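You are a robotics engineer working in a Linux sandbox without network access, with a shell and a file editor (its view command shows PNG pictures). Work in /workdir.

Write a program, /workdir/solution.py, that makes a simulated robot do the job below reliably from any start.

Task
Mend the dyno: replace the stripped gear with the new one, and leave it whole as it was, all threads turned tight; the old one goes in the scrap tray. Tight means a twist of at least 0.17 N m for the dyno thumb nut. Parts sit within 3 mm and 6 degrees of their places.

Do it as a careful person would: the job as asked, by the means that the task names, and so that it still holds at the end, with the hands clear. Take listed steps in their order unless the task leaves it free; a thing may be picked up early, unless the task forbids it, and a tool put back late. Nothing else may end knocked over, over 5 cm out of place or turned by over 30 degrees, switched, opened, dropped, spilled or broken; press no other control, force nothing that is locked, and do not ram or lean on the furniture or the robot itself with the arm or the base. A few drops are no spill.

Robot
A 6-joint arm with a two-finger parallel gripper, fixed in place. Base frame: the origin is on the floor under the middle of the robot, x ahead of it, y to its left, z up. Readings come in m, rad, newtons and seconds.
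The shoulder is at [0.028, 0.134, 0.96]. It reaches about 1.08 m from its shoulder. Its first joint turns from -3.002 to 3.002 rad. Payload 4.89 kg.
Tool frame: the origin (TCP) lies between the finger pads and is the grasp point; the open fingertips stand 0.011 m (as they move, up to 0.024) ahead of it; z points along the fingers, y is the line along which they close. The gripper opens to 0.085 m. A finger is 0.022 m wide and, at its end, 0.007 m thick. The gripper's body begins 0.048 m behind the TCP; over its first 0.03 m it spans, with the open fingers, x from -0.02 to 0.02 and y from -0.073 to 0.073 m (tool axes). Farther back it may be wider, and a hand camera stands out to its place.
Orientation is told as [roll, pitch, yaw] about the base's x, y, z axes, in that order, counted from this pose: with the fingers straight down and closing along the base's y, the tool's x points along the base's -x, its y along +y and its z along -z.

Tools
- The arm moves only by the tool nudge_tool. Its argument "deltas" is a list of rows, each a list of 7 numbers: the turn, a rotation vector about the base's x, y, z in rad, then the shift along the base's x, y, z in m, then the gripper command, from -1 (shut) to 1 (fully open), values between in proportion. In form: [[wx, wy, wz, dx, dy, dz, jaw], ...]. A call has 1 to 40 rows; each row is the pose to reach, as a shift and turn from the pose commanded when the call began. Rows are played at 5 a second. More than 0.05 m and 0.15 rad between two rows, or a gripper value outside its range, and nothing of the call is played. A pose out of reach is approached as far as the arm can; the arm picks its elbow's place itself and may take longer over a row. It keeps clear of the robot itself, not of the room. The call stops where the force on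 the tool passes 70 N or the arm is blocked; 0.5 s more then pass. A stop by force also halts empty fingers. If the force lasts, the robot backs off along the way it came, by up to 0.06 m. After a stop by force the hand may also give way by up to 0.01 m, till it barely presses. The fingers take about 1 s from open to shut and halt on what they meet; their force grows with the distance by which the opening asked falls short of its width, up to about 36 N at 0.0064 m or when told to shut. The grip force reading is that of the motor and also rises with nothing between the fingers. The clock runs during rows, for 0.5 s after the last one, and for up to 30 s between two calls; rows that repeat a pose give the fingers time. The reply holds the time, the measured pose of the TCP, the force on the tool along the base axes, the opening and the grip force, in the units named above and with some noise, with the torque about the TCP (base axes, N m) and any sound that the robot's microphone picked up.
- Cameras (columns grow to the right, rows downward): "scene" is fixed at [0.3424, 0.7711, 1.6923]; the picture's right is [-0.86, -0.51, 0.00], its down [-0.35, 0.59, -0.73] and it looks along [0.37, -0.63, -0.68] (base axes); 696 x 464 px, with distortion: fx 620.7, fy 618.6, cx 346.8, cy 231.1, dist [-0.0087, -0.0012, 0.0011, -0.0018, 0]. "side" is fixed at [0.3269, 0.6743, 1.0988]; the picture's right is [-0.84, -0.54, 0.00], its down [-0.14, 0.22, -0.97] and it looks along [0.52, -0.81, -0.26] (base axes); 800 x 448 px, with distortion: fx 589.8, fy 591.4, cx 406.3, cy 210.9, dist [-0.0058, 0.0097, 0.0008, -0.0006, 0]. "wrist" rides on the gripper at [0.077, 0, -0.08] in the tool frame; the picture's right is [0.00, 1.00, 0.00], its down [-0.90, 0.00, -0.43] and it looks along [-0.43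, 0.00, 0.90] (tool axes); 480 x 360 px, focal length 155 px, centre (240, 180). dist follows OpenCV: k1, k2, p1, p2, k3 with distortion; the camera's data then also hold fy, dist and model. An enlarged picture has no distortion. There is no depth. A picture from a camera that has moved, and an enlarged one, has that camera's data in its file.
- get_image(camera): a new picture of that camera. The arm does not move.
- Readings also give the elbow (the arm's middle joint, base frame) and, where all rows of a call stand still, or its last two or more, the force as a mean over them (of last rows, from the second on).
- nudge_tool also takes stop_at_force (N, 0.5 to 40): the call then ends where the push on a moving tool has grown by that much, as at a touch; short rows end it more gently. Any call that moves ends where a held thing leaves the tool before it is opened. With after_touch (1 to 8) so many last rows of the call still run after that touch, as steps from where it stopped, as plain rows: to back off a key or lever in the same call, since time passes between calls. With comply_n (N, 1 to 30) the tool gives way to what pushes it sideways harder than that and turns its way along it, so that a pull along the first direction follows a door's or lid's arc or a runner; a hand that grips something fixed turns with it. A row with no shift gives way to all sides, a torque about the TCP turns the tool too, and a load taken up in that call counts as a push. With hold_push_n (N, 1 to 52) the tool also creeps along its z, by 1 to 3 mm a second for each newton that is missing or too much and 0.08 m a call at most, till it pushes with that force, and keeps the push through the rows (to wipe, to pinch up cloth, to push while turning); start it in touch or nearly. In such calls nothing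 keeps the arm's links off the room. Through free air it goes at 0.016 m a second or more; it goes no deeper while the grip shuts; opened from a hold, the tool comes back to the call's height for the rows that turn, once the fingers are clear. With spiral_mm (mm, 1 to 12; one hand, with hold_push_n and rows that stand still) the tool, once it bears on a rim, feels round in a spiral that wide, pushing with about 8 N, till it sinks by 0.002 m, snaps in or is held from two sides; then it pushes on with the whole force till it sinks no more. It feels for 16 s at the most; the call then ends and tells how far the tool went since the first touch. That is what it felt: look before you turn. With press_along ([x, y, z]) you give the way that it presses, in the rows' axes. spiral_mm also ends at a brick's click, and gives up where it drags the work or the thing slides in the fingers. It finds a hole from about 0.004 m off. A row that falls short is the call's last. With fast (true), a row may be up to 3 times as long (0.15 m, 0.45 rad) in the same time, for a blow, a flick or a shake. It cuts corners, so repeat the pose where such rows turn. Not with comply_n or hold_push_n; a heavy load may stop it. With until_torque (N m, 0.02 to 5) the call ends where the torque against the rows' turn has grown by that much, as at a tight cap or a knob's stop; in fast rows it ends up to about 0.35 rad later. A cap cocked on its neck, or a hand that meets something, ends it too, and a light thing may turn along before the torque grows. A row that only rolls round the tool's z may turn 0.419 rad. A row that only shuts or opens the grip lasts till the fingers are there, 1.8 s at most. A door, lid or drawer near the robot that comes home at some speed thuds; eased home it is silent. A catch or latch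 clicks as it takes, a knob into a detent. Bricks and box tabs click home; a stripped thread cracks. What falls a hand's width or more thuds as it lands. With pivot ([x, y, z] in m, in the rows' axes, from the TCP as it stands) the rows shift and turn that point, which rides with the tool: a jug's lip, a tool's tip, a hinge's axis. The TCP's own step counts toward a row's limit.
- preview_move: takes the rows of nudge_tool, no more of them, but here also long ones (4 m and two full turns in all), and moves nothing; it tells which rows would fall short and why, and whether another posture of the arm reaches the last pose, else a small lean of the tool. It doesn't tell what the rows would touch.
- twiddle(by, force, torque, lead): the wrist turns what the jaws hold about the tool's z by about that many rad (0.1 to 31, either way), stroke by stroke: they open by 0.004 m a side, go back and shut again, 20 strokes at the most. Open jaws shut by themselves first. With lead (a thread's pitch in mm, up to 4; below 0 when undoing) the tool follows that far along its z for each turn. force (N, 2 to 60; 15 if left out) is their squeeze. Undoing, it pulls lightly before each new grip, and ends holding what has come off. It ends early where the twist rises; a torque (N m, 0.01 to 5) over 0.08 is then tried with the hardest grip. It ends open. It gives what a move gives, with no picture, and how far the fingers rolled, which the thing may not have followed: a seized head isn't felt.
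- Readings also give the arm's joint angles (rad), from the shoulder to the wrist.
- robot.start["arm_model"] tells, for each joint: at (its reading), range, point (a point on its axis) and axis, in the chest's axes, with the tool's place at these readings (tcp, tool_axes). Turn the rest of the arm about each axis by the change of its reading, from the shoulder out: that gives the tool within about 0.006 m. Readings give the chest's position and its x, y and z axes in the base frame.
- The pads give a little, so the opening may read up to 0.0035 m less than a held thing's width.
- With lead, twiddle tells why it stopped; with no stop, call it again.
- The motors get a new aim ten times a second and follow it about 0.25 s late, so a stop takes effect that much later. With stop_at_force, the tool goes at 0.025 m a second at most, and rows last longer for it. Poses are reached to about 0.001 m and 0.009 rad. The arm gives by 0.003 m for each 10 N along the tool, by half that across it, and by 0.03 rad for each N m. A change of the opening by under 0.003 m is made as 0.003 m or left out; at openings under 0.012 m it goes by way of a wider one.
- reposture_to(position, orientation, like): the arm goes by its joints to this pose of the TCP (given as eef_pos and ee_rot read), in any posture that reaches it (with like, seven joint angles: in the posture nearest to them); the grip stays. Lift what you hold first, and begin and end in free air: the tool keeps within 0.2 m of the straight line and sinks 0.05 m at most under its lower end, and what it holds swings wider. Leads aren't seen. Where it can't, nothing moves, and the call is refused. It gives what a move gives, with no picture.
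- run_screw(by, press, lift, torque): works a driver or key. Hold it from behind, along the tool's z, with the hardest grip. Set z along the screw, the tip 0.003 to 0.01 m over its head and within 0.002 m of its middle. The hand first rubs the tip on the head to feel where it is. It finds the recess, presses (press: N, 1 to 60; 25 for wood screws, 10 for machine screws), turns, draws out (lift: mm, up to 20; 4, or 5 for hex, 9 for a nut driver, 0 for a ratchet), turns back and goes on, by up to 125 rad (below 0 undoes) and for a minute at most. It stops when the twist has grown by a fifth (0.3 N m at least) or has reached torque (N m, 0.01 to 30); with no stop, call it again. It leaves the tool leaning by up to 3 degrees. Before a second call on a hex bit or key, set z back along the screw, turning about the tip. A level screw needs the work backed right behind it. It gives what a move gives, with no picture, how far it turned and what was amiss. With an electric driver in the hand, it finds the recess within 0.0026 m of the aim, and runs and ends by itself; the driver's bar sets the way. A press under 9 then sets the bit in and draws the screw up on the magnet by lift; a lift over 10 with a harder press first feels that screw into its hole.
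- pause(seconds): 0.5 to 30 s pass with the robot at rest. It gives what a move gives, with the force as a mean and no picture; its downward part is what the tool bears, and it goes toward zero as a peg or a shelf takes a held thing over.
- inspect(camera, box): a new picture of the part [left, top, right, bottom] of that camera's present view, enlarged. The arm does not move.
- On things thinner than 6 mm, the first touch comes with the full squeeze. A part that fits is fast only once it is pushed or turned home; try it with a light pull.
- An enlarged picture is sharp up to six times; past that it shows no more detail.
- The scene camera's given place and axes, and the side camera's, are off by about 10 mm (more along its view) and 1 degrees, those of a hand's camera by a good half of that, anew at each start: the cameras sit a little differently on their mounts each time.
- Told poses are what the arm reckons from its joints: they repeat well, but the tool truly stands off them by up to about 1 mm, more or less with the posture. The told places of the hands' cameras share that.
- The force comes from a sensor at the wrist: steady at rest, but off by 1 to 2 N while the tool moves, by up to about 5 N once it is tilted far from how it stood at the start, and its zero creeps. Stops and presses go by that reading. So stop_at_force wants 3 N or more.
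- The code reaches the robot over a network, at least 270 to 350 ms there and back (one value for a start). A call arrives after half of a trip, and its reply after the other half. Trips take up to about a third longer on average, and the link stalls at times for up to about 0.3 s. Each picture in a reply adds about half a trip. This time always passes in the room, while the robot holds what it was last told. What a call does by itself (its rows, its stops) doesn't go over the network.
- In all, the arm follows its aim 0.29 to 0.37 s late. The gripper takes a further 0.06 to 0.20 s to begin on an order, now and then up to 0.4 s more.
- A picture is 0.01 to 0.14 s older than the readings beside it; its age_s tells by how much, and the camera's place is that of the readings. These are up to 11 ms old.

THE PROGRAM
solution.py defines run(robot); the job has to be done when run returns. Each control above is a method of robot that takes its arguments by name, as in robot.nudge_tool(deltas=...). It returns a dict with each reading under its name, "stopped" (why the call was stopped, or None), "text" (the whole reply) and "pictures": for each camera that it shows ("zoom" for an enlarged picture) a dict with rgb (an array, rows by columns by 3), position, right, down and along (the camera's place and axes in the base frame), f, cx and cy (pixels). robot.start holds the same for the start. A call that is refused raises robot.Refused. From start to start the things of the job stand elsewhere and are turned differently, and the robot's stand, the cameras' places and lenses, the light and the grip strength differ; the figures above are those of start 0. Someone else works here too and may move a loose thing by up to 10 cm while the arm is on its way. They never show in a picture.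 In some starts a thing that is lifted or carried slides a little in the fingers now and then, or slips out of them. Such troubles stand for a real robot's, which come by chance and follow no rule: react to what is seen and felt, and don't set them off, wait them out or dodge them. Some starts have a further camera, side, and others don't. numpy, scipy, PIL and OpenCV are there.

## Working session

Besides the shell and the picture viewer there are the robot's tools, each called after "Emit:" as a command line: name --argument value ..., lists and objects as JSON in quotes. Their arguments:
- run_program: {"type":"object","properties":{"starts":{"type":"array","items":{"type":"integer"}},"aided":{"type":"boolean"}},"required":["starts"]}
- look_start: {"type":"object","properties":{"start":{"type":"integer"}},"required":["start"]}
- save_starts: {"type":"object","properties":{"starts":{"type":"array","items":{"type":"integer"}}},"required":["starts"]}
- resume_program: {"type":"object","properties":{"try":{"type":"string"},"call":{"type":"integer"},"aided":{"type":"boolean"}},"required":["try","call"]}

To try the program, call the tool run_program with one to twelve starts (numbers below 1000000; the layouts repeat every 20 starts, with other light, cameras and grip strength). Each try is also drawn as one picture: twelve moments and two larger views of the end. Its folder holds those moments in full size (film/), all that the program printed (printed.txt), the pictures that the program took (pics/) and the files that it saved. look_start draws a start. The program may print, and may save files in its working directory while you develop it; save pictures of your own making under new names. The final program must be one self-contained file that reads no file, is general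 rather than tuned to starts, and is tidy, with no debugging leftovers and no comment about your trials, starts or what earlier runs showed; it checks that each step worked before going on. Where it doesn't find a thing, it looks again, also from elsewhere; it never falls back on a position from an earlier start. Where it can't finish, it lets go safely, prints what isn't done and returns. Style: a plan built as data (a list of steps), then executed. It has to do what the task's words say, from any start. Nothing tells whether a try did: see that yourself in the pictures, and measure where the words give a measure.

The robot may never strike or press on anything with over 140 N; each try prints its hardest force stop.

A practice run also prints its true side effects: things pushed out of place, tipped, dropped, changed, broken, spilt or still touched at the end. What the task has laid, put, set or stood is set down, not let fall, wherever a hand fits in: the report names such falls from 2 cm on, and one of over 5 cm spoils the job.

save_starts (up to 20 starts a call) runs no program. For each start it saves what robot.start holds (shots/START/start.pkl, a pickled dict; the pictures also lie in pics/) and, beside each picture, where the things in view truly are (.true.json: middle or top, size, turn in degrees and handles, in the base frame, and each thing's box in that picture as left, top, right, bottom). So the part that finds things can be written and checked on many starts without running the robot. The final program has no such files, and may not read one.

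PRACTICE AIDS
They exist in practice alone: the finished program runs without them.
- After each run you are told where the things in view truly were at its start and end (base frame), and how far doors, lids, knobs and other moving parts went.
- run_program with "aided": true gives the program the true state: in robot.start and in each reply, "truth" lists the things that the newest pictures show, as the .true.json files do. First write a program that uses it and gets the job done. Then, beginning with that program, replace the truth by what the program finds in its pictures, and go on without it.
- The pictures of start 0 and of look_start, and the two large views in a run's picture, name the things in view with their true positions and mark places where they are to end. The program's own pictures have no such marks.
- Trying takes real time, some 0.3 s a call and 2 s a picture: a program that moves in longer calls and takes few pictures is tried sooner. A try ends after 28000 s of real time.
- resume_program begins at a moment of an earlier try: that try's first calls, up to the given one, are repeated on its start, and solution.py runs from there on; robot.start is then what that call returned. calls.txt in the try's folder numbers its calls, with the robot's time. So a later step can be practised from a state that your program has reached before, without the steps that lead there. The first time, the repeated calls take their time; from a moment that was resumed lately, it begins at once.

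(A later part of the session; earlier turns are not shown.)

```bash
cd /workdir; ls -R runs/ | head -60; head -c 2500 runs/002_start0/printed.txt; cat runs/002_start0/calls.txt | cut -c1-200
```

```text
runs/:
002_start0

runs/002_start0:
calls.txt
film
film.png
pics
printed.txt
solution.py

runs/002_start0/film:
00_0s.png
01_0s.png
02_7s.png
03_7s.png
04_7s.png
05_7s.png
06_13s.png
07_13s.png
08_13s.png
09_13s.png
10_13s.png
11_13s.png

runs/002_start0/pics:
000_scene.json
000_scene.png
000_side.json
000_side.png
000_wrist.json
000_wrist.png
001_zoom.json
001_zoom.png
002_zoom.json
002_zoom.png
003_zoom.json
003_zoom.png
004_zoom.json
004_zoom.png
005_zoom.json
005_zoom.png
006_zoom.json
006_zoom.png
007_zoom.json
007_zoom.png
010_wrist.json
010_wrist.png
012_wrist.json
012_wrist.png
013_zoom.json
013_zoom.png
014_zoom.json
014_zoom.png
015_zoom.json
015_zoom.png
016_zoom.json
016_zoom.png
dict_keys(['stopped', 'text', 'time', 'eef_pos', 'ee_rot', 'wrist_force', 'torque', 'gripper_width', 'finger_force', 'joint angles', 'elbow', 'chest position', 'chest axes', 'truth', 'pictures', 'arm_model']) [{'name': 'new gear', 'centre': [0.727, 0.253, 0.749], 'size': [0.046, 0.046, 0.019], 'yaw': 157.0, 'tilt': 0, 'foot_top_z': [0.74, 0.759]}, {'name': 'brass flywheel', 'centre': [0.815, 0.075, 0.792], 'size': [0.047, 0.047, 0.019], 'yaw': -90.0, 'tilt': 0, 'foot_top_z': [0.783, 0.802]}, {'name': 'bearing bridge', 'centre': [0.815, 0.095, 0.807], 'size': [0.154, 0.024, 0.008], 'yaw': -90.0, 'tilt': 0, 'foot_top_z': [0.803, 0.811]}, {'name': 'dyno thumb nut', 'centre': [0.815, 0.16, 0.818], 'size': [0.025, 0.025, 0.013], 'yaw': -90.0, 'tilt': 0, 'foot_top_z': [0.811, 0.824]}, {'name': 'dyno thumb nut', 'centre': [0.815, 0.03, 0.818], 'size': [0.025, 0.025, 0.013], 'yaw': -90.0, 'tilt':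 0, 'foot_top_z': [0.811, 0.824]}, {'name': 'stripped gear', 'centre': [0.815, 0.109, 0.792], 'size': [0.046, 0.046, 0.019], 'yaw': -90.0, 'tilt': 0, 'foot_top_z': [0.783, 0.802]}, {'name': 'scrap tray inside', 'top': [0.828, -0.211, 0.744], 'size': [0.11, 0.09], 'yaw': -75.0}]
['Refused', '__class__', '__delattr__', '__dict__', '__dir__', '__doc__', '__eq__', '__firstlineno__', '__format__', '__ge__', '__getattr__', '__getattribute__', '__getstate__', '__gt__', '__hash__', '__init__', '__init_subclass__', '__le__', '__lt__', '__module__', '__ne__', '__new__', '__reduce__', '__reduce_ex__', '__repr__', '__setattr__', '__sizeof__', '__static_attributes__', '__str__', '__subclasshook__', '__weakref__', '_answer', '_n', 'start']
1.66 times; it has an f, cx and cy of its own
{'zoom': {'position': array([0.3269, 0.6743, 1.0988]), 'right': array([-0.8416, -0.5402,  0.    ]), 'down': array([-0.1385,  0.2157, -0.9666]), 'along': array([ 0.5221, -0.8134, -0.2563]), 'f': 980.9, 'cx': 651.6, 'cy': 217.3, 'age_s': 0.017, 'rgb': (448, 800, 3)}}
3.45 times; it has an f, cx and cy of its own
{'zoom': {'position': array([0.3269, 0.6743, 1.0988]), 'right': array([-0.8416, -0.5402,  0.    ]), 'down': array([-0.1385,  0.2157, -0.9666]), 'along': array([ 0.5221, -0.8134, -0.2563]), 'f': 2035.7, 'cx': 1129.3, 'cy': 382.1, 'age_s': 0.035, 'rgb': (448, 800, 3)}}
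3.45 times; it has an f, cx and cy of its own
{'zoom': {'position': array([0.3269, 0.6743, 1.0988]), 'right': array([-0.8416, -0.5402,  0.    ]), 'down': array([-0.1385,  0.2157, -0.9666]), 'along': array([ 0.5221, -0.8134, -0.2563]), 'f1 0.2 s inspect
2 0.8 s inspect
3 1.4 s inspect
4 2.0 s inspect
5 2.7 s inspect
6 3.3 s inspect
7 4.1 s inspect
8 7.5 s nudge_tool
9 7.9 s get_image
10 10.1 s nudge_tool
11 10.5 s get_image
12 11.1 s inspect
13 11.6 s inspect
14 12.3 s inspect
15 12.9 s inspect
```

```bash
cd /workdir/runs/002_start0/pics; python3 -c "
import cv2,numpy as np
a=[cv2.imread(f'00{i}_zoom.png') for i in range(2,8)]
cv2.imwrite('/workdir/dev/a.jpg',np.vstack([np.hstack(a[i*2:i*2+2]) for i in range(3)]))
a=[cv2.imread(f) for f in ['010_wrist.png','012_wrist.png','013_zoom.png','014_zoom.png','015_zoom.png','016_zoom.png']]
cv2.imwrite('/workdir/dev/b.jpg',np.vstack([np.hstack(a[i*3:i*3+3]) for i in range(2)]))
"
```

```text
(no output)
```

View /workdir/dev/a.jpg

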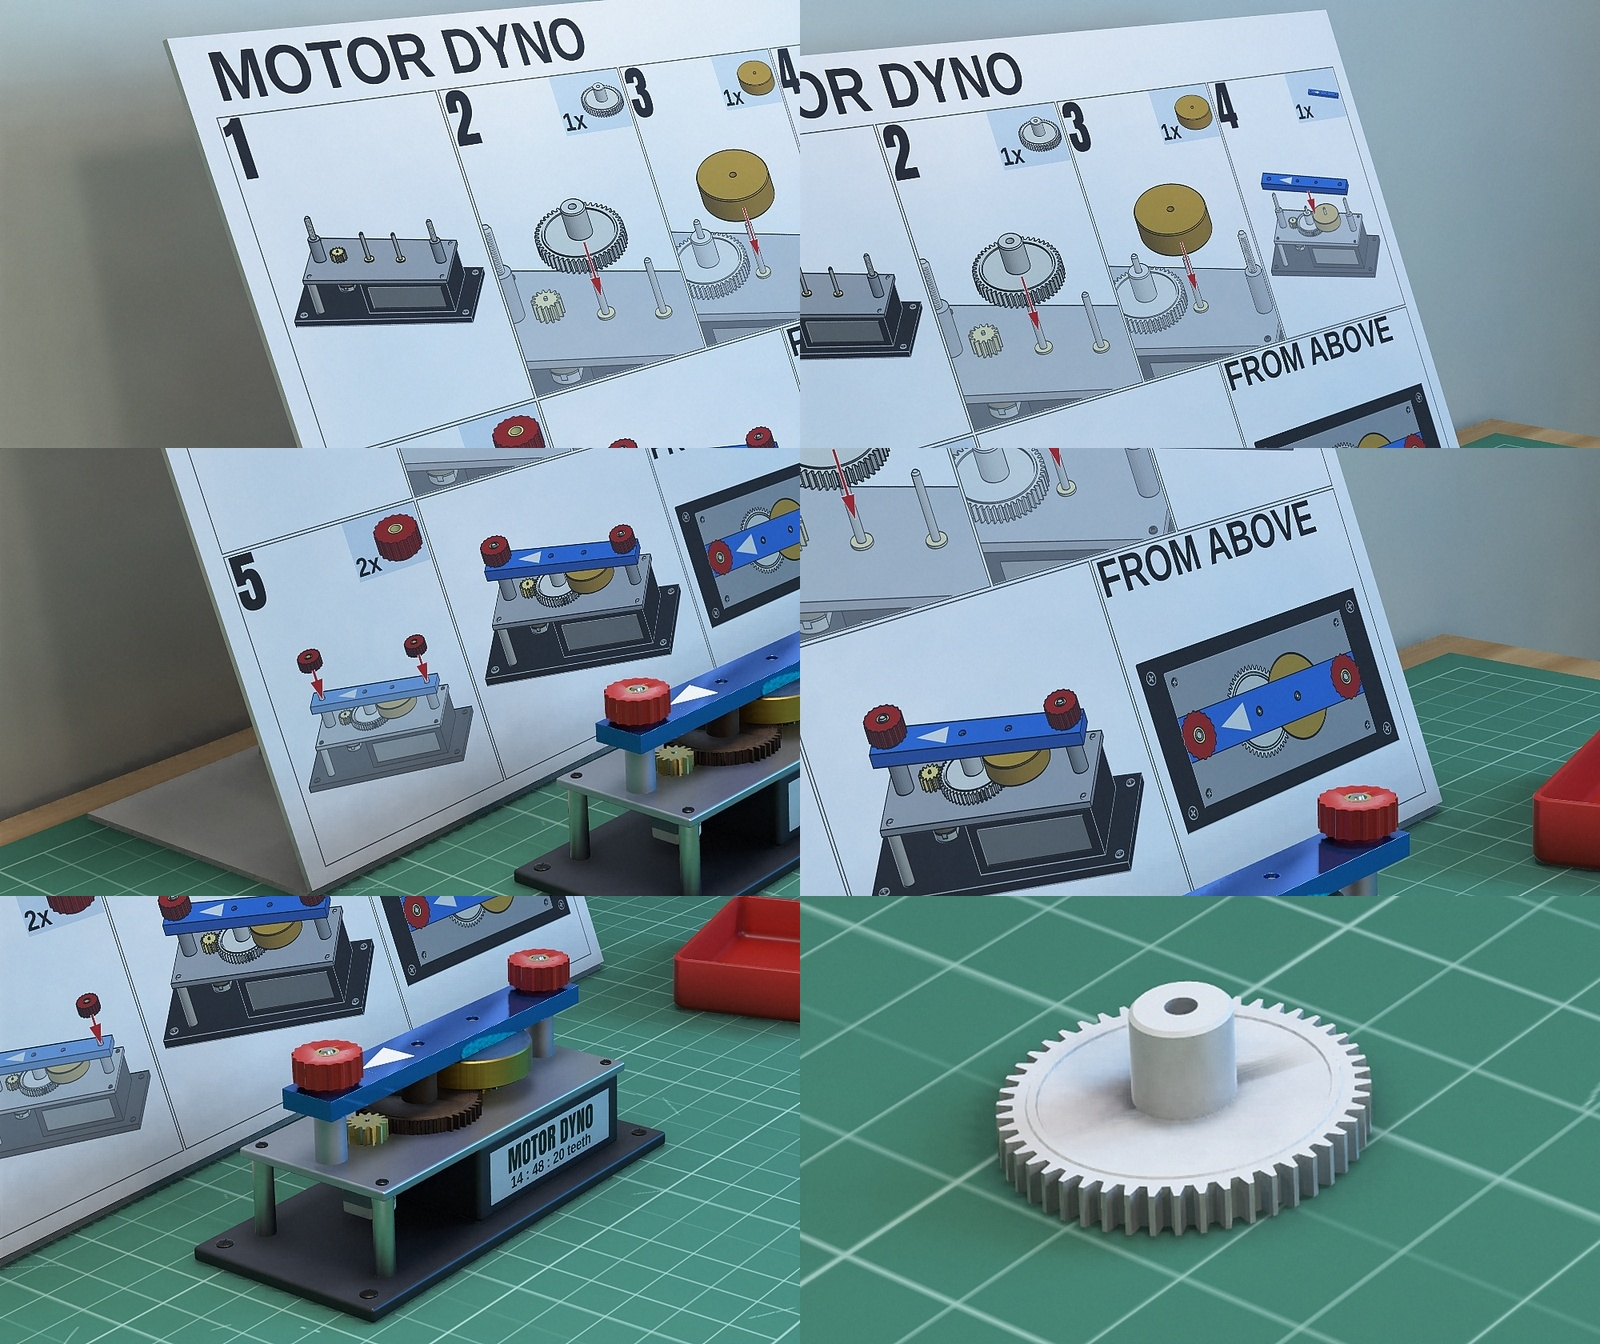

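View /workdir/dev/b.jpg

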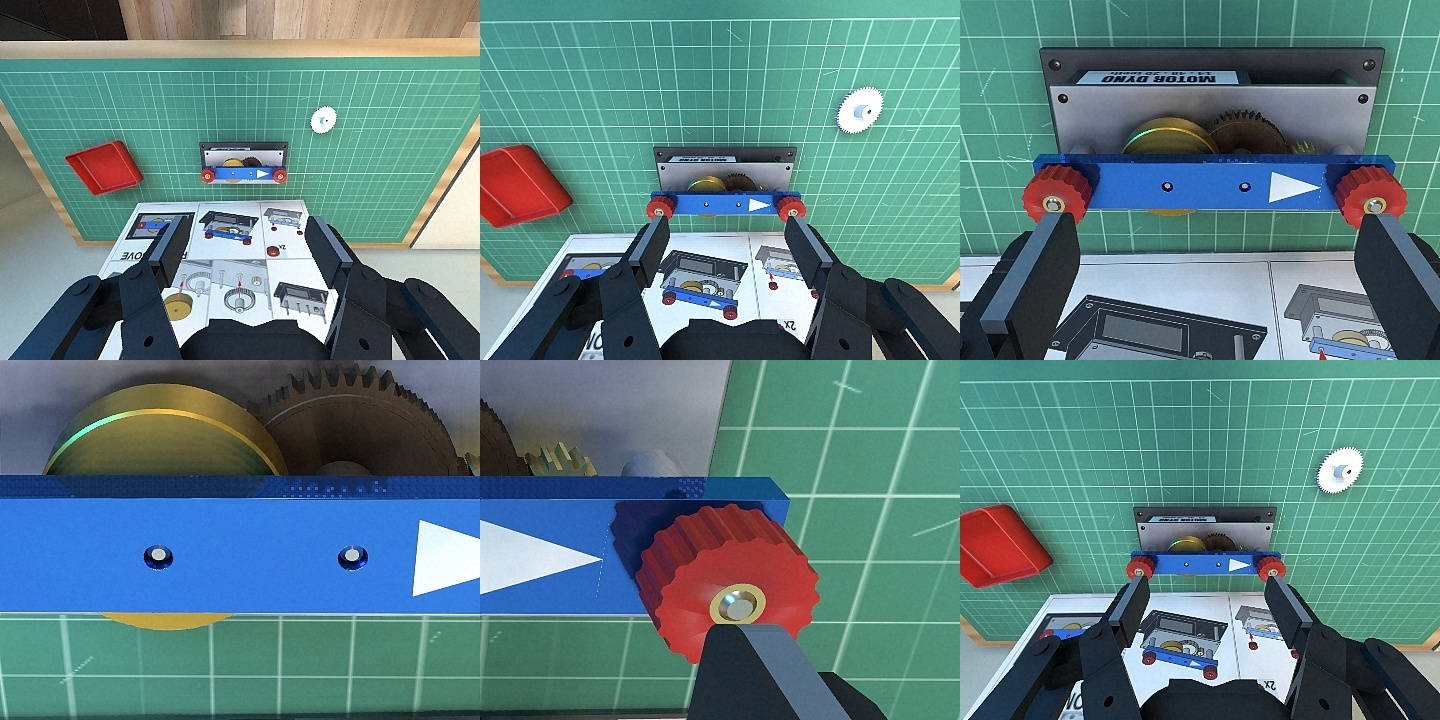

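```bash
cd /workdir; cat > dev/xlib.py <<'EOF'
import numpy as np, pickle
from scipy.spatial.transform import Rotation as Rot
def proj(p,X):
    d=np.array(X)-np.array(p['position'])
    z=d@np.array(p['along'])
    return p['cx']+p['f']*(d@np.array(p['right']))/z, p['cy']+p['f']*(d@np.array(p['down']))/z
SKIP=('joint angles','elbow','chest','joints allow')
class A:
    def __init__(s,robot):
        s.robot=robot; s.r=robot.start; s.w=s.r['gripper_width']; s.log=[]
        s.pics={}
    def note(s,tag,r,show=True):
        if 'eef_pos' in r: s.r=r
        if show: print(tag,'|',' '.join(l for l in r['text'].split('\n') if not l.startswith(SKIP)),'| stopped:',r['stopped'])
        return r
    @property
    def pos(s): return np.array(s.r['eef_pos'])
    @property
    def rot(s): return Rot.from_euler('xyz',s.r['ee_rot'])
    def jaw(s): return float(np.clip(s.w/0.085*2-1,-1,1))
    def go(s,t,yaw=None,w=None,step=0.03,hold=1,show=True,pitch=0,roll=0,**kw):
        if w is not None: s.w=w
        d=np.array(t)-s.pos
        rv=np.zeros(3) if yaw is None else (Rot.from_euler('xyz',[roll,pitch,yaw])*s.rot.inv()).as_rotvec()
        n=int(max(1,np.ceil(np.linalg.norm(d)/step),np.ceil(np.linalg.norm(rv)/0.13)))
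        rows=[[*(rv*(i+1)/n),*(d*(i+1)/n),s.jaw()] for i in range(n)]
        rows+=[rows[-1]]*hold
        return s.note('go %s'%np.round(t,4),s.robot.nudge_tool(deltas=[[float(x) for x in q] for q in rows],**kw),show)
    def rel(s,d,step=0.03,hold=0,show=True,turn=0,**kw):
        d=np.array(d,float); n=int(max(1,np.ceil(np.linalg.norm(d)/step),np.ceil(abs(turn)/0.1)))
        rows=[[0,0,turn*(i+1)/n,*(d*(i+1)/n),s.jaw()] for i in range(n)]
        rows+=[rows[-1]]*hold
        return s.note('rel %s'%np.round(d,4),s.robot.nudge_tool(deltas=[[float(x) for x in q] for q in rows],**kw),show)
    def grip(s,w,show=True):
        s.w=w
        return s.note('grip %.3f'%w,s.robot.nudge_tool(deltas=[[0,0,0,0,0,0,s.jaw()]]*3),show)
    def zoom(s,cam,X,half):
        p=s.robot.start['pictures'].get(cam) if cam!='wrist' else None
        if p is None: p=s.robot.get_image(camera=cam)['pictures'][cam]
        u,v=proj(p,X); H,W=p['rgb'].shape[:2]
        hh=half*H/W
        u=np.clip(u,half,W-half); v=np.clip(v,hh,H-hh)
        r=s.robot.inspect(camera=cam,box=[int(u-half),int(v-hh),int(u+half),int(v+hh)])
        return r
    def truth(s,names=None):
        r=s.robot.get_image(camera='scene')
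        for t in r.get('truth',[]):
            if names is None or any(n in t['name'] for n in names): print('    T',t['name'],t.get('centre'),t['yaw'],t.get('tilt'),t.get('foot_top_z'))
        return r.get('truth')
EOF
cat > dev/x1.py <<'EOF'
def run(robot):
    a=A(robot)
    a.go([0.70,0.0,0.90],0)
    for w in [0.085,0.06,0.047,0.035,0.025,0.014,0.0]:
        a.go([0.70,0.0,0.775],0,show=False)
        a.grip(w)
        a.rel([0,0,-0.03],step=0.001,stop_at_force=4)
        a.note('pause',robot.pause(seconds=0.5))
    a.go([0.70,0.0,0.88],0,w=0.04)
    a.go([0.815,0.16,0.88],0)
    a.go([0.815,0.16,0.837],0,step=0.01)
    a.zoom('side',[0.815,0.16,0.83],67)
    a.zoom('wrist',[0.815,0.16,0.82],40)
    a.grip(0.0)
    a.zoom('side',[0.815,0.16,0.83],67)
    for i in range(8):
        r=a.note('twiddle',robot.twiddle(by=-6.28,lead=-1.0,force=30))
        if i==0: print(r.keys())
        a.truth(['nut'])
        a.zoom('side',[0.815,0.16,0.83],67)
        if r['finger_force']>5: break
EOF
cat dev/xlib.py dev/x1.py > solution.py
```

```text
(no output)
```

Emit:
run_program --starts '[0]' --aided true

```text
start 0: the program ran to its end; ended at 324 s after 55 calls; force stops 0; side effects: dyno nut is still touched; picture: runs/003_start0/film.png
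truly, at the start (base frame, m): new gear middle [0.727, 0.253, 0.749], turned 157.0 degrees; brass flywheel middle [0.815, 0.075, 0.792], turned -90.0 degrees; bearing bridge middle [0.815, 0.095, 0.807], turned -90.0 degrees; dyno thumb nut middle [0.815, 0.16, 0.818], turned -90.0 degrees; dyno thumb nut middle [0.815, 0.03, 0.818], turned -90.0 degrees; stripped gear middle [0.815, 0.109, 0.792], turned -90.0 degrees; scrap tray inside top [0.828, -0.211, 0.744], turned -75.0 degrees
truly, at the end (base frame, m): new gear middle [0.727, 0.253, 0.749], turned 157.0 degrees; brass flywheel middle [0.815, 0.075, 0.792], turned -90.0 degrees; bearing bridge middle [0.815, 0.095, 0.807], turned -90.0 degrees; dyno thumb nut middle [0.815, 0.16, 0.829], turned -90.0 degrees; dyno thumb nut middle [0.815, 0.03, 0.818], turned -90.0 degrees; stripped gear middle [0.815, 0.109, 0.792], turned -90.0 degrees; dyno leaflet middle [0.992, 0.038, 0.883], turned -88.0 degrees; scrap tray middle [0.828, -0.211, 0.754], turned -75.0 degrees
idth: 0.0381 finger_force: 0.1 fingers rolled: -6.283 strokes: 4 | stopped: None
dict_keys(['stopped', 'text', 'time', 'eef_pos', 'ee_rot', 'wrist_force', 'mean force', 'torque', 'gripper_width', 'finger_force', 'joint angles', 'elbow', 'chest position', 'chest axes', 'fingers rolled', 'strokes', 'truth', 'pictures'])
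    T dyno thumb nut [0.815, 0.16, 0.819] -90.0 0 [0.812, 0.825]
    T dyno thumb nut [0.815, 0.03, 0.818] -90.0 0 [0.811, 0.824]
twiddle | time: 160.7 eef_pos: [0.8148, 0.1598, 0.8407] ee_rot: [0.007, -0.009, 0.0] wrist_force: [-0.4, 0.1, -0.1] mean force: [-0.41, 0.11, -0.12] torque: [-0.02, -0.04, 0.0] gripper_width: 0.0381 finger_force: 0.1 fingers rolled: -6.283 strokes: 4 | stopped: None
    T dyno thumb nut [0.815, 0.16, 0.82] -90.0 0 [0.813, 0.826]
    T dyno thumb nut [0.815, 0.03, 0.818] -90.0 0 [0.811, 0.824]
twiddle | time: 201.8 eef_pos: [0.8148, 0.1595, 0.8426] ee_rot: [0.021, -0.014, -0.002] wrist_force: [-0.2, 0.3, -0.1] mean force: [-0.26, 0.4, -0.15] torque: [-0.05, -0.02, 0.0] gripper_width: 0.0381 finger_force: 0.1 fingers rolled: -6.283 strokes: 4 | stopped: None
    T dyno thumb nut [0.815, 0.16, 0.821] -90.0 0 [0.814, 0.827]
    T dyno thumb nut [0.815, 0.03, 0.818] -90.0 0 [0.811, 0.824]
twiddle | time: 242.5 eef_pos: [0.815, 0.1594, 0.8436] ee_rot: [0.03, -0.016, -0.004] wrist_force: [-0.4, 0.5, 0.2] mean force: [-0.37, 0.42, -0.01] torque: [-0.07, -0.03, 0.0] gripper_width: 0.0381 finger_force: 0.0 fingers rolled: -6.283 strokes: 4 | stopped: None
    T dyno thumb nut [0.815, 0.16, 0.822] -90.0 0 [0.815, 0.828]
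    T dyno thumb nut [0.815, 0.03, 0.818] -90.0 0 [0.811, 0.824]
twiddle | time: 283.2 eef_pos: [0.8148, 0.1593, 0.8438] ee_rot: [0.037, -0.014, -0.007] wrist_force: [0.1, 0.6, 0.0] mean force: [-0.02, 0.52, -0.09] torque: [-0.08, 0.02, 0.01] gripper_width: 0.0381 finger_force: 0.1 fingers rolled: -6.283 strokes: 4 | stopped: None
    T dyno thumb nut [0.815, 0.16, 0.823] -90.0 0 [0.816, 0.829]
    T dyno thumb nut [0.815, 0.03, 0.818] -90.0 0 [0.811, 0.824]
twiddle | time: 322.2 eef_pos: [0.8145, 0.1595, 0.8492] ee_rot: [0.03, -0.012, -0.005] wrist_force: [0.1, 0.2, -0.5] torque: [-0.03, 0.03, -0.02] gripper_width: 0.025 finger_force: 35.9 fingers rolled: -6.283 strokes: 4 stopped: it has come off its thread and is still held | stopped: it has come off its thread and is still held
    T dyno thumb nut [0.815, 0.16, 0.829] -90.0 0 [0.822, 0.835]
    T dyno thumb nut [0.815, 0.03, 0.818] -90.0 0 [0.811, 0.824]
```

```bash
cd /workdir; cat $(ls -d runs/* | tail -1)/printed.txt | sed 's/ee_rot/rot/;s/wrist_force/F/;s/gripper_width/w/;s/finger_force/ff/;s/eef_pos/p/'
```

```text
go [0.7 0.  0.9] | time: 3.5 p: [0.6998, -0.0008, 0.8999] rot: [0.0, 0.002, 0.0] F: [-0.5, 0.6, 0.1] torque: [-0.09, -0.07, 0.0] w: 0.0851 ff: 0.1 | stopped: None
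grip 0.085 | time: 7.6 p: [0.7, 0.0008, 0.7749] rot: [0.0, 0.0, 0.0] F: [-0.2, -0.3, 0.5] mean force: [-0.16, -0.17, 0.47] torque: [0.04, -0.04, 0.01] w: 0.0851 ff: 0.0 | stopped: None
rel [ 0.    0.   -0.03] | time: 14.0 p: [0.7003, 0.0007, 0.7509] rot: [0.0, 0.0, 0.0] F: [0.3, 0.0, 1.3] torque: [0.0, 0.02, 0.01] w: 0.0851 ff: 0.1 stopped in row 28: the force on the tool changed by as much as was asked; the commanded pose now lies on the row's line, as far along as the tool got | stopped: stopped in row 28: the force on the tool changed by as much as was asked; the commanded pose now lies on the row's line, as far along as the tool got
pause | time: 15.4 p: [0.7003, 0.0007, 0.7509] rot: [0.0, 0.0, 0.0] F: [-0.1, 0.2, 0.8] mean force: [0.0, -0.04, 0.95] torque: [-0.02, -0.01, 0.01] w: 0.0851 ff: 0.0 | stopped: None
grip 0.060 | time: 19.0 p: [0.6997, 0.0003, 0.7746] rot: [0.0, 0.0, 0.0] F: [-0.4, -0.3, -0.4] mean force: [-0.35, -0.21, -0.37] torque: [0.03, -0.06, -0.02] w: 0.0605 ff: 0.1 | stopped: None
rel [ 0.    0.   -0.03] | time: 23.7 p: [0.6999, 0.0001, 0.7588] rot: [0.0, 0.0, 0.0] F: [-0.3, 0.1, 0.5] torque: [-0.01, -0.03, 0.01] w: 0.0605 ff: 0.1 stopped in row 18: the force on the tool changed by as much as was asked; the commanded pose now lies on the row's line, as far along as the tool got | stopped: stopped in row 18: the force on the tool changed by as much as was asked; the commanded pose now lies on the row's line, as far along as the tool got
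pause | time: 25.2 p: [0.7, 0.0001, 0.7588] rot: [0.0, 0.0, 0.0] F: [-0.2, 0.5, 0.4] mean force: [-0.14, 0.23, 0.49] torque: [-0.07, -0.02, 0.02] w: 0.0605 ff: 0.0 | stopped: None
grip 0.047 | time: 28.7 p: [0.6999, 0.0004, 0.7743] rot: [0.0, 0.0, 0.0] F: [-0.5, -0.1, -0.3] mean force: [-0.24, 0.07, -0.3] torque: [0.03, -0.06, -0.01] w: 0.0474 ff: 0.1 | stopped: None
rel [ 0.    0.   -0.03] | time: 32.7 p: [0.7002, -0.0002, 0.7613] rot: [0.0, 0.0, 0.0] F: [-0.3, 0.0, 0.3] torque: [0.01, -0.05, 0.02] w: 0.0474 ff: 0.1 stopped in row 16: the force on the tool changed by as much as was asked; the commanded pose now lies on the row's line, as far along as the tool got | stopped: stopped in row 16: the force on the tool changed by as much as was asked; the commanded pose now lies on the row's line, as far along as the tool got
pause | time: 34.1 p: [0.7002, -0.0002, 0.7613] rot: [0.0, 0.0, 0.0] F: [-0.4, -0.2, 0.4] mean force: [-0.34, -0.03, 0.51] torque: [0.02, -0.05, 0.02] w: 0.0474 ff: 0.1 | stopped: None
grip 0.035 | time: 37.7 p: [0.7002, -0.0002, 0.7748] rot: [0.0, 0.0, 0.0] F: [-0.2, 0.0, -0.8] mean force: [-0.28, 0.0, -0.73] torque: [0.0, -0.04, -0.01] w: 0.0352 ff: 0.0 | stopped: None
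rel [ 0.    0.   -0.03] | time: 41.5 p: [0.7002, -0.0001, 0.763] rot: [0.0, 0.0, 0.0] F: [-0.1, -0.1, 0.5] torque: [0.01, -0.04, 0.0] w: 0.0352 ff: 0.0 stopped in row 15: the force on the tool changed by as much as was asked; the commanded pose now lies on the row's line, as far along as the tool got | stopped: stopped in row 15: the force on the tool changed by as much as was asked; the commanded pose now lies on the row's line, as far along as the tool got
pause | time: 43.0 p: [0.7002, -0.0001, 0.763] rot: [0.0, 0.0, 0.0] F: [0.1, -0.2, 0.3] mean force: [-0.05, -0.09, 0.43] torque: [0.02, 0.01, 0.0] w: 0.0352 ff: 0.1 | stopped: None
grip 0.025 | time: 46.4 p: [0.699, -0.0004, 0.7745] rot: [0.0, 0.0, 0.0] F: [-0.5, 0.0, -0.4] mean force: [-0.57, -0.02, -0.34] torque: [-0.01, -0.06, 0.0] w: 0.0253 ff: 0.1 | stopped: None
rel [ 0.    0.   -0.03] | time: 50.3 p: [0.6993, -0.0002, 0.7637] rot: [0.0, 0.0, 0.0] F: [0.4, 0.0, 0.5] torque: [0.0, 0.04, 0.02] w: 0.0253 ff: 0.1 stopped in row 15: the force on the tool changed by as much as was asked; the commanded pose now lies on the row's line, as far along as the tool got | stopped: stopped in row 15: the force on the tool changed by as much as was asked; the commanded pose now lies on the row's line, as far along as the tool got
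pause | time: 51.7 p: [0.6993, -0.0002, 0.7637] rot: [0.0, 0.0, 0.0] F: [0.2, 0.1, 0.4] mean force: [0.16, 0.16, 0.43] torque: [-0.02, 0.04, 0.02] w: 0.0253 ff: 0.1 | stopped: None
grip 0.014 | time: 55.2 p: [0.7003, 0.0004, 0.7749] rot: [0.0, 0.0, 0.0] F: [-0.2, 0.1, -0.3] mean force: [-0.18, 0.21, -0.21] torque: [-0.01, -0.03, 0.0] w: 0.0144 ff: 0.1 | stopped: None
rel [ 0.    0.   -0.03] | time: 58.9 p: [0.7002, 0.0003, 0.7642] rot: [0.0, 0.0, 0.0] F: [0.1, 0.3, 0.8] torque: [-0.06, 0.0, 0.02] w: 0.0144 ff: 0.1 stopped in row 14: the force on the tool changed by as much as was asked; the commanded pose now lies on the row's line, as far along as the tool got | stopped: stopped in row 14: the force on the tool changed by as much as was asked; the commanded pose now lies on the row's line, as far along as the tool got
pause | time: 60.3 p: [0.7002, 0.0003, 0.7642] rot: [0.0, 0.0, 0.0] F: [-0.1, 0.2, 0.8] mean force: [-0.15, 0.25, 0.7] torque: [-0.04, -0.02, 0.02] w: 0.0144 ff: 0.1 | stopped: None
grip 0.000 | time: 63.8 p: [0.6996, -0.0001, 0.775] rot: [0.0, 0.0, 0.0] F: [0.0, 0.0, -0.3] mean force: [-0.3, -0.01, -0.38] torque: [-0.02, 0.0, 0.0] w: 0.0 ff: 26.5 | stopped: None
rel [ 0.    0.   -0.03] | time: 67.6 p: [0.6995, 0.0002, 0.7638] rot: [0.0, 0.0, 0.0] F: [-0.1, -0.1, 0.9] torque: [0.01, -0.04, 0.03] w: 0.0 ff: 26.0 stopped in row 14: the force on the tool changed by as much as was asked; the commanded pose now lies on the row's line, as far along as the tool got | stopped: stopped in row 14: the force on the tool changed by as much as was asked; the commanded pose now lies on the row's line, as far along as the tool got
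pause | time: 69.1 p: [0.6995, 0.0002, 0.7638] rot: [0.0, 0.0, 0.0] F: [-0.1, 0.1, 0.4] mean force: [-0.14, 0.02, 0.49] torque: [-0.02, 0.0, 0.02] w: 0.0 ff: 26.3 | stopped: None
go [0.7  0.   0.88] | time: 71.2 p: [0.7002, 0.0001, 0.8803] rot: [0.0, 0.0, 0.0] F: [-0.4, 0.0, -0.7] torque: [0.0, -0.06, 0.0] w: 0.04 ff: 0.0 | stopped: None
go [0.815 0.16  0.88 ] | time: 73.8 p: [0.8154, 0.1601, 0.8792] rot: [0.0, 0.0, 0.0] F: [-0.6, -0.5, 0.1] torque: [0.05, -0.1, 0.01] w: 0.04 ff: 0.1 | stopped: None
go [0.815 0.16  0.837] | time: 76.1 p: [0.8153, 0.1596, 0.8372] rot: [0.0, 0.0, 0.0] F: [-0.3, 0.4, 0.4] torque: [-0.06, -0.04, 0.01] w: 0.04 ff: 0.0 | stopped: None
grip 0.000 | time: 80.1 p: [0.8153, 0.1601, 0.8373] rot: [0.0, 0.0, 0.0] F: [-0.2, 2.4, 0.4] mean force: [-0.11, 1.57, 0.48] torque: [0.09, -0.02, 0.01] w: 0.025 ff: 35.8 | stopped: None
twiddle | time: 120.0 p: [0.8146, 0.1601, 0.8383] rot: [0.002, -0.007, 0.0] F: [-0.1, 0.4, -0.3] mean force: [-0.17, 0.23, -0.33] torque: [-0.05, 0.0, 0.0] w: 0.0381 ff: 0.1 fingers rolled: -6.283 strokes: 4 | stopped: None
dict_keys(['stopped', 'text', 'time', 'p', 'rot', 'F', 'mean force', 'torque', 'w', 'ff', 'joint angles', 'elbow', 'chest position', 'chest axes', 'fingers rolled', 'strokes', 'truth', 'pictures'])
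    T dyno thumb nut [0.815, 0.16, 0.819] -90.0 0 [0.812, 0.825]
    T dyno thumb nut [0.815, 0.03, 0.818] -90.0 0 [0.811, 0.824]
twiddle | time: 160.7 p: [0.8148, 0.1598, 0.8407] rot: [0.007, -0.009, 0.0] F: [-0.4, 0.1, -0.1] mean force: [-0.41, 0.11, -0.12] torque: [-0.02, -0.04, 0.0] w: 0.0381 ff: 0.1 fingers rolled: -6.283 strokes: 4 | stopped: None
    T dyno thumb nut [0.815, 0.16, 0.82] -90.0 0 [0.813, 0.826]
    T dyno thumb nut [0.815, 0.03, 0.818] -90.0 0 [0.811, 0.824]
twiddle | time: 201.8 p: [0.8148, 0.1595, 0.8426] rot: [0.021, -0.014, -0.002] F: [-0.2, 0.3, -0.1] mean force: [-0.26, 0.4, -0.15] torque: [-0.05, -0.02, 0.0] w: 0.0381 ff: 0.1 fingers rolled: -6.283 strokes: 4 | stopped: None
    T dyno thumb nut [0.815, 0.16, 0.821] -90.0 0 [0.814, 0.827]
    T dyno thumb nut [0.815, 0.03, 0.818] -90.0 0 [0.811, 0.824]
twiddle | time: 242.5 p: [0.815, 0.1594, 0.8436] rot: [0.03, -0.016, -0.004] F: [-0.4, 0.5, 0.2] mean force: [-0.37, 0.42, -0.01] torque: [-0.07, -0.03, 0.0] w: 0.0381 ff: 0.0 fingers rolled: -6.283 strokes: 4 | stopped: None
    T dyno thumb nut [0.815, 0.16, 0.822] -90.0 0 [0.815, 0.828]
    T dyno thumb nut [0.815, 0.03, 0.818] -90.0 0 [0.811, 0.824]
twiddle | time: 283.2 p: [0.8148, 0.1593, 0.8438] rot: [0.037, -0.014, -0.007] F: [0.1, 0.6, 0.0] mean force: [-0.02, 0.52, -0.09] torque: [-0.08, 0.02, 0.01] w: 0.0381 ff: 0.1 fingers rolled: -6.283 strokes: 4 | stopped: None
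    T dyno thumb nut [0.815, 0.16, 0.823] -90.0 0 [0.816, 0.829]
    T dyno thumb nut [0.815, 0.03, 0.818] -90.0 0 [0.811, 0.824]
twiddle | time: 322.2 p: [0.8145, 0.1595, 0.8492] rot: [0.03, -0.012, -0.005] F: [0.1, 0.2, -0.5] torque: [-0.03, 0.03, -0.02] w: 0.025 ff: 35.9 fingers rolled: -6.283 strokes: 4 stopped: it has come off its thread and is still held | stopped: it has come off its thread and is still held
    T dyno thumb nut [0.815, 0.16, 0.829] -90.0 0 [0.822, 0.835]
    T dyno thumb nut [0.815, 0.03, 0.818] -90.0 0 [0.811, 0.824]
```

```bash
cd /workdir; tail -4 runs/003_start0/calls.txt; python3 - <<'EOF'
import re
s=open('dev/xlib.py').read()
s=s.replace("""print(tag,'|',' '.join(l for l in r['text'].split('\\n') if not l.startswith(SKIP)),'| stopped:',r['stopped'])""","""print(tag,'|',short(r))""")
s=s.replace("class A:","""def short(r):
    t=' '.join(l for l in r['text'].split('\\n') if not l.startswith(SKIP))
    for a,b in (('ee_rot','rot'),('wrist_force','F'),('gripper_width','w'),('finger_force','ff'),('eef_pos','p'),('time','t'),('torque','T'),('mean force','mF'),(', ',','),(': ',':'),('the force on the tool changed by as much as was asked; the commanded pose now lies on the row\\'s line,as far along as the tool got','TOUCH')): t=t.replace(a,b)
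    return t
class A:""")
s=s.replace("p=s.robot.start['pictures'].get(cam) if cam!='wrist' else None","p=s.pics.get(cam) if cam!='wrist' else None").replace("if p is None: p=s.robot.get_image(camera=cam)['pictures'][cam]","if p is None: p=s.pics[cam]=s.robot.get_image(camera=cam)['pictures'][cam]")
open('dev/xlib.py','w').write(s)
EOF
cat > dev/x2.py <<'EOF'
def run(robot):
    a=A(robot); a.w=0
    H=np.pi/2
    def put(x,y,z,w,yaw):
        a.go([x,y,a.pos[2]],yaw,show=False)
        a.go([x,y,z+0.008],yaw,show=False)
        a.rel([0,0,-0.02],step=0.001,stop_at_force=4)
        a.grip(w,show=False)
        a.rel([0,0,0.05],show=False)
    a.rel([0,0,0.02],step=0.005)
    a.zoom('side',[0.815,0.16,0.82],67)
    a.zoom('wrist',a.pos-[0,0,0.018],40)
    put(0.72,0.16,0.766,0.04,0)
    a.go([0.72,0.16,0.88],0,show=False)
    a.go([0.815,0.03,0.88],0,show=False)
    a.go([0.815,0.03,0.837],0,step=0.01)
    r=a.note('twiddle',robot.twiddle(by=-31,lead=-1.0,force=30))
    a.truth(['nut'])
    a.w=r['gripper_width']
    a.go([0.815,0.03,0.842],0,step=0.01)
    for i in range(8):
        r=a.note('twiddle',robot.twiddle(by=-1.57,lead=-1.0,force=30))
        if r['finger_force']>5: break
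    a.w=0
    a.rel([0,0,0.02],step=0.005)
    put(0.72,0.03,0.766,0.04,0)
    a.go([0.72,0.03,0.88],0,show=False)
    a.go([0.815,0.095,0.88],0,show=False)
    a.zoom('wrist',[0.815,0.095,0.81],100)
    a.zoom('side',[0.815,0.095,0.81],67)
    a.go([0.815,0.095,0.88],H,show=False)
    a.zoom('wrist',[0.815,0.095,0.81],100)
    a.go([0.815,0.095,0.827],H,step=0.01)
    a.grip(0)
    a.zoom('side',[0.815,0.095,0.81],67)
    a.rel([0,0,0.035],step=0.002)
    a.zoom('wrist',a.pos-[0,0,0.018],100)
    a.zoom('side',[0.815,0.095,0.81],67)
    a.truth()
    put(0.67,0.095,0.764,0.04,H)
    a.go([0.67,0.095,0.88],H,show=False)
    a.go([0.815,0.075,0.88],H,w=0.065,show=False)
    a.zoom('wrist',[0.815,0.095,0.80],70)
    a.go([0.815,0.075,0.814],H,step=0.01)
    a.grip(0)
    a.zoom('side',[0.815,0.095,0.81],67)
    a.rel([0,0,0.04],step=0.002)
    a.zoom('wrist',a.pos-[0,0,0.018],60)
    a.zoom('side',[0.815,0.075,0.82],67)
    put(0.72,-0.05,0.771,0.065,H)
    a.truth()
    a.go([0.72,-0.05,0.88],H,show=False)
    a.go([0.815,0.109,0.88],H,w=0.03,show=False)
    a.zoom('wrist',[0.815,0.095,0.80],70)
    a.go([0.815,0.109,0.816],H,step=0.01)
    a.grip(0)
    a.zoom('side',[0.815,0.095,0.81],67)
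    a.rel([0,0,0.04],step=0.002)
    a.zoom('wrist',a.pos-[0,0,0.018],60)
    put(0.828,-0.211,0.777,0.03,H)
    a.go([0.828,-0.211,0.88],H,show=False)
    a.go([0.815,0.095,0.86],0,w=0.085,show=False)
    a.zoom('wrist',[0.815,0.095,0.80],100)
    a.zoom('wrist',[0.815,0.095,0.80],40)
    a.zoom('wrist',[0.815,0.155,0.80],40)
    a.zoom('side',[0.815,0.095,0.80],67)
    a.truth()
EOF
cat dev/xlib.py dev/x2.py > solution.py
```

```text
52 284.2 s inspect
53 322.2 s twiddle
54 322.7 s get_image
55 323.3 s inspect
```

Emit:
resume_program --try "003_start0" --call 55 --aided true

```text
start 0: the program ran to its end; ended at 680 s after 93 calls; force stops 2, the hardest at 92 N; side effects: none; picture: runs/004_start0/film.png
truly, at the start (base frame, m): new gear middle [0.727, 0.253, 0.749], turned 157.0 degrees; brass flywheel middle [0.815, 0.075, 0.792], turned -90.0 degrees; bearing bridge middle [0.815, 0.095, 0.807], turned -90.0 degrees; dyno thumb nut middle [0.815, 0.16, 0.818], turned -90.0 degrees; dyno thumb nut middle [0.815, 0.03, 0.818], turned -90.0 degrees; stripped gear middle [0.815, 0.109, 0.792], turned -90.0 degrees; scrap tray inside top [0.828, -0.211, 0.744], turned -75.0 degrees
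truly, at the end (base frame, m): new gear middle [0.727, 0.253, 0.749], turned 157.0 degrees; brass flywheel middle [0.815, 0.075, 0.793], turned -92.0 degrees; bearing bridge middle [0.778, 0.083, 0.803], turned -55.0 degrees; dyno thumb nut middle [0.72, 0.16, 0.746], turned -90.0 degrees; dyno thumb nut middle [0.815, 0.03, 0.822], turned 78.0 degrees; stripped gear middle [0.815, 0.109, 0.792], turned -90.0 degrees; scrap tray inside top [0.828, -0.211, 0.744], turned -75.0 degrees; dyno leaflet middle [0.992, 0.038, 0.883], turned -88.0 degrees; scrap tray middle [0.828, -0.211, 0.754], turned -75.0 degrees
:[0.3,-0.2,0.3] T:[0.02,0.01,0.02] w:0.0 ff:28.6 stopped in row 12:TOUCH
go [0.815 0.075 0.814] | t:620.4 p:[0.8147,0.0751,0.8227] rot:[0.015,-0.009,1.573] F:[-5.0,-1.5,18.0] T:[0.15,0.68,0.09] w:0.0672 ff:6.9
grip 0.000 | t:623.1 p:[0.8148,0.0759,0.8341] rot:[-0.004,0.0,1.574] F:[-11.4,0.9,39.5] mF:[-13.88,0.99,35.69] T:[-0.05,0.26,0.01] w:0.0 ff:25.8
rel [0.   0.   0.04] | t:627.0 p:[0.8149,0.0759,0.8385] rot:[0.002,-0.003,1.574] F:[-0.4,-0.2,-0.8] T:[0.04,-0.05,0.01] w:0.0 ff:28.6 stopped in row 13:the held thing left the tool; the commanded pose is now the measured one
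rel [ 0.    0.   -0.02] | t:637.7 p:[0.7204,-0.0503,0.7638] rot:[-0.003,0.004,1.566] F:[-0.1,-0.4,0.8] T:[0.06,-0.04,0.01] w:0.0 ff:28.8 stopped in row 19:TOUCH
    T new gear [0.727, 0.253, 0.749] 157.0 0 [0.74, 0.759]
    T brass flywheel [0.815, 0.075, 0.793] -90.0 2 [0.782, 0.803]
    T bearing bridge [0.794, 0.091, 0.805] -71.0 6 [0.794, 0.817]
    T dyno thumb nut [0.72, 0.16, 0.746] -90.0 0 [0.74, 0.753]
    T dyno thumb nut [0.815, 0.03, 0.822] 60.0 0 [0.816, 0.829]
    T stripped gear [0.815, 0.109, 0.792] -90.0 0 [0.783, 0.802]
    T scrap tray [0.828, -0.211, 0.754] -75.0 0 [0.74, 0.768]
    T dyno leaflet [0.992, 0.038, 0.883] -88.0 0 [0.74, 1.027]
go [0.815 0.109 0.816] | t:650.7 p:[0.8154,0.109,0.8309] rot:[0.011,0.009,1.572] F:[-4.1,2.1,29.3] T:[-0.24,0.64,-0.04] w:0.0317 ff:4.3
grip 0.000 | t:653.0 p:[0.8148,0.1097,0.8329] rot:[-0.003,0.0,1.576] F:[-10.4,2.7,33.0] mF:[-10.1,2.43,32.56] T:[-0.01,0.28,0.01] w:0.0026 ff:35.8
rel [0.   0.   0.04] | t:656.6 p:[0.8149,0.1084,0.8375] rot:[0.0,0.002,1.576] F:[-0.5,-0.1,-0.3] T:[0.03,-0.08,0.01] w:0.0 ff:28.9 stopped in row 11:the held thing left the tool; the commanded pose is now the measured one
rel [ 0.    0.   -0.02] | t:664.2 p:[0.8277,0.0507,0.835] rot:[-0.016,-0.077,1.602] F:[-0.3,0.5,0.9] T:[-0.03,-0.1,0.02] w:0.0 ff:29.2 stops so far:2,the hardest at 92 N stopped in row 7:TOUCH
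    T new gear [0.727, 0.253, 0.749] 157.0 0 [0.74, 0.759]
    T brass flywheel [0.815, 0.075, 0.793] -92.0 1 [0.783, 0.803]
    T bearing bridge [0.778, 0.083, 0.803] -55.0 13 [0.79, 0.816]
    T dyno thumb nut [0.72, 0.16, 0.746] -90.0 0 [0.74, 0.753]
    T dyno thumb nut [0.815, 0.03, 0.822] 78.0 0 [0.816, 0.829]
    T stripped gear [0.815, 0.109, 0.792] -90.0 0 [0.783, 0.802]
    T scrap tray inside None -75.0 None None
    T dyno leaflet [0.992, 0.038, 0.883] -88.0 0 [0.74, 1.027]
    T scrap tray [0.828, -0.211, 0.754] -75.0 0 [0.74, 0.768]
```

```bash
cd /workdir; head -32 runs/004_start0/printed.txt; ls runs/004_start0/pics | grep png | tr '\n' ' '; cat > dev/mont.py <<'EOF'
import sys,cv2,numpy as np
def mont(files,out,cols=3,w=520):
    ims=[]
    for f in files:
        im=cv2.imread(f) if isinstance(f,str) else f
        h=int(w*0.75)
        s=min(w/im.shape[1],h/im.shape[0])
        im=cv2.resize(im,None,fx=s,fy=s,interpolation=cv2.INTER_AREA if s<1 else cv2.INTER_CUBIC)
        c=np.zeros((h,w,3),np.uint8); c[:im.shape[0],:im.shape[1]]=im[:h,:w]
        if isinstance(f,str): cv2.putText(c,f.split('/')[-1][:-4],(3,16),0,0.55,(0,255,255),2)
        ims.append(c)
    while len(ims)%cols: ims.append(ims[0]*0)
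    cv2.imwrite(out,np.vstack([np.hstack(ims[i:i+cols]) for i in range(0,len(ims),cols)]))
if __name__=='__main__':
    mont(sys.argv[3:],'/workdir/dev/a.jpg',int(sys.argv[1]),int(sys.argv[2]))
EOF
python3 dev/mont.py 3 480 $(ls runs/004_start0/pics/*zoom.png | head -9)
```

```text
rel [0.   0.   0.02] | t:325.4 p:[0.8146,0.1593,0.8693] rot:[0.029,-0.012,-0.005] F:[-0.3,0.3,-0.8] T:[-0.05,-0.04,0.01] w:0.025 ff:35.9
rel [ 0.    0.   -0.02] | t:334.9 p:[0.7198,0.1601,0.7673] rot:[0.001,0.002,-0.005] F:[0.2,0.4,0.4] T:[-0.05,0.02,0.01] w:0.025 ff:35.9 stopped in row 9:TOUCH
go [0.815 0.03  0.837] | t:345.0 p:[0.8151,0.0301,0.8374] rot:[0.003,-0.002,0.003] F:[-0.3,0.3,0.0] T:[-0.05,-0.03,0.01] w:0.04 ff:0.0
twiddle | t:415.4 p:[0.8151,0.0302,0.8403] rot:[0.012,-0.014,2.435] F:[-0.1,-0.1,-0.6] mF:[0.05,-0.13,-0.45] T:[0.02,0.0,0.01] w:0.0381 ff:0.0 fingers rolled:-15.01 strokes:6
    T dyno thumb nut [0.72, 0.16, 0.746] -90.0 0 [0.74, 0.753]
    T dyno thumb nut [0.815, 0.03, 0.82] 49.0 0 [0.814, 0.827]
go [0.815 0.03  0.842] | t:421.1 p:[0.8151,0.0299,0.8417] rot:[0.003,0.0,0.0] F:[0.3,-0.3,-0.3] T:[0.03,0.07,0.01] w:0.0381 ff:0.1
twiddle | t:429.9 p:[0.8151,0.03,0.842] rot:[0.003,0.0,1.571] F:[-0.1,0.0,-0.8] mF:[-0.15,0.1,-0.58] T:[-0.01,-0.01,0.01] w:0.0384 ff:0.1 fingers rolled:-1.571 strokes:2
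twiddle | t:445.7 p:[0.8151,0.03,0.8422] rot:[0.002,0.0,2.095] F:[0.2,0.1,-0.5] mF:[0.1,-0.18,-0.48] T:[-0.01,0.04,0.01] w:0.0384 ff:0.0 fingers rolled:-1.571 strokes:2
twiddle | t:468.5 p:[0.8151,0.0298,0.8427] rot:[0.0,0.0,1.571] F:[0.1,0.0,-0.6] mF:[-0.01,-0.19,-0.67] T:[0.01,0.02,0.0] w:0.0384 ff:0.0 fingers rolled:-1.571 strokes:2
twiddle | t:483.9 p:[0.8149,0.03,0.8434] rot:[0.0,-0.002,2.091] F:[0.2,-0.4,-0.8] mF:[0.26,-0.29,-0.69] T:[0.05,0.02,0.01] w:0.0384 ff:0.0 fingers rolled:-1.571 strokes:2
twiddle | t:506.5 p:[0.8148,0.03,0.8439] rot:[0.002,-0.002,1.571] F:[0.0,0.1,-0.5] mF:[0.11,-0.05,-0.5] T:[-0.02,0.0,0.0] w:0.0384 ff:0.2 fingers rolled:-1.571 strokes:2
twiddle | t:522.7 p:[0.8149,0.0298,0.8442] rot:[0.0,-0.002,2.093] F:[0.1,-0.4,-0.5] mF:[0.11,-0.36,-0.46] T:[0.06,0.02,0.01] w:0.0384 ff:0.0 fingers rolled:-1.571 strokes:2
twiddle | t:545.8 p:[0.8148,0.0298,0.8446] rot:[0.0,-0.003,1.569] F:[0.3,-0.4,-0.6] mF:[0.22,-0.28,-0.61] T:[0.05,0.04,0.02] w:0.0384 ff:0.0 fingers rolled:-1.571 strokes:2
twiddle | t:561.9 p:[0.8151,0.0299,0.8448] rot:[0.0,-0.003,2.089] F:[0.0,-0.2,-0.7] mF:[-0.1,-0.22,-0.58] T:[0.03,0.0,0.02] w:0.0384 ff:0.1 fingers rolled:-1.571 strokes:2
rel [0.   0.   0.02] | t:564.0 p:[0.8151,0.0299,0.8653] rot:[-0.002,-0.003,2.089] F:[0.0,0.2,0.0] T:[-0.02,0.02,0.01] w:0.0 ff:29.2 stopped in row 4:the held thing left the tool; the commanded pose is now the measured one
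rel [ 0.    0.   -0.02] | t:574.4 p:[0.7197,0.0295,0.7639] rot:[0.0,0.0,-0.002] F:[0.1,-0.4,0.5] T:[0.05,0.02,0.02] w:0.0 ff:29.0 stopped in row 13:TOUCH
go [0.815 0.095 0.827] | t:591.7 p:[0.8144,0.0945,0.8273] rot:[0.002,0.0,1.571] F:[0.4,-0.3,-0.2] T:[0.04,0.06,0.03] w:0.04 ff:0.1
grip 0.000 | t:594.0 p:[0.8144,0.0945,0.8275] rot:[0.002,0.0,1.571] F:[0.0,-0.1,0.2] mF:[0.04,-0.26,0.15] T:[0.03,0.01,0.01] w:0.024 ff:35.4
rel [0.    0.    0.035] | t:599.2 p:[0.8145,0.0908,0.8529] rot:[0.009,0.009,1.573] F:[3.4,-9.1,-23.7] T:[-0.24,0.01,0.24] w:0.024 ff:35.9
    T new gear [0.727, 0.253, 0.749] 157.0 0 [0.74, 0.759]
    T brass flywheel [0.815, 0.075, 0.792] -90.0 0 [0.783, 0.802]
    T bearing bridge [0.814, 0.092, 0.83] -90.0 18 [0.802, 0.858]
    T dyno thumb nut [0.72, 0.16, 0.746] -90.0 0 [0.74, 0.753]
    T dyno thumb nut [0.815, 0.03, 0.822] 50.0 0 [0.816, 0.829]
    T stripped gear [0.815, 0.109, 0.792] -90.0 0 [0.783, 0.802]
    T scrap tray inside None -75.0 None None
    T dyno leaflet [0.992, 0.038, 0.883] -88.0 0 [0.74, 1.027]
    T scrap tray [0.828, -0.211, 0.754] -75.0 0 [0.74, 0.768]
rel [ 0.    0.   -0.02] | t:608.6 p:[0.6704,0.0947,0.7636] rot:[0.003,-0.002,1.572] F:[0.3,-0.2,0.3] T:[0.02,0.01,0.02] w:0.0 ff:28.6 stopped in row 12:TOUCH
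go [0.815 0.075 0.814] | t:620.4 p:[0.8147,0.0751,0.8227] rot:[0.015,-0.009,1.573] F:[-5.0,-1.5,18.0] T:[0.15,0.68,0.09] w:0.0672 ff:6.9
grip 0.000 | t:623.1 p:[0.8148,0.0759,0.8341] rot:[-0.004,0.0,1.574] F:[-11.4,0.9,39.5] mF:[-13.88,0.99,35.69] T:[-0.05,0.26,0.01] w:0.0 ff:25.8
072_zoom.png 074_side.png 075_zoom.png 076_wrist.png 077_zoom.png 089_scene.png 111_wrist.png 112_zoom.png 113_zoom.png 115_wrist.png 116_zoom.png 120_zoom.png 122_wrist.png 123_zoom.png 124_zoom.png 125_scene.png 133_wrist.png 134_zoom.png 137_zoom.png 139_wrist.png 140_zoom.png 141_zoom.png 148_scene.png 151_wrist.png 152_zoom.png 155_zoom.png 157_wrist.png 158_zoom.png 166_wrist.png 167_zoom.png 169_wrist.png 170_zoom.png 171_wrist.png 172_zoom.png 173_zoom.png 174_scene.png 
```

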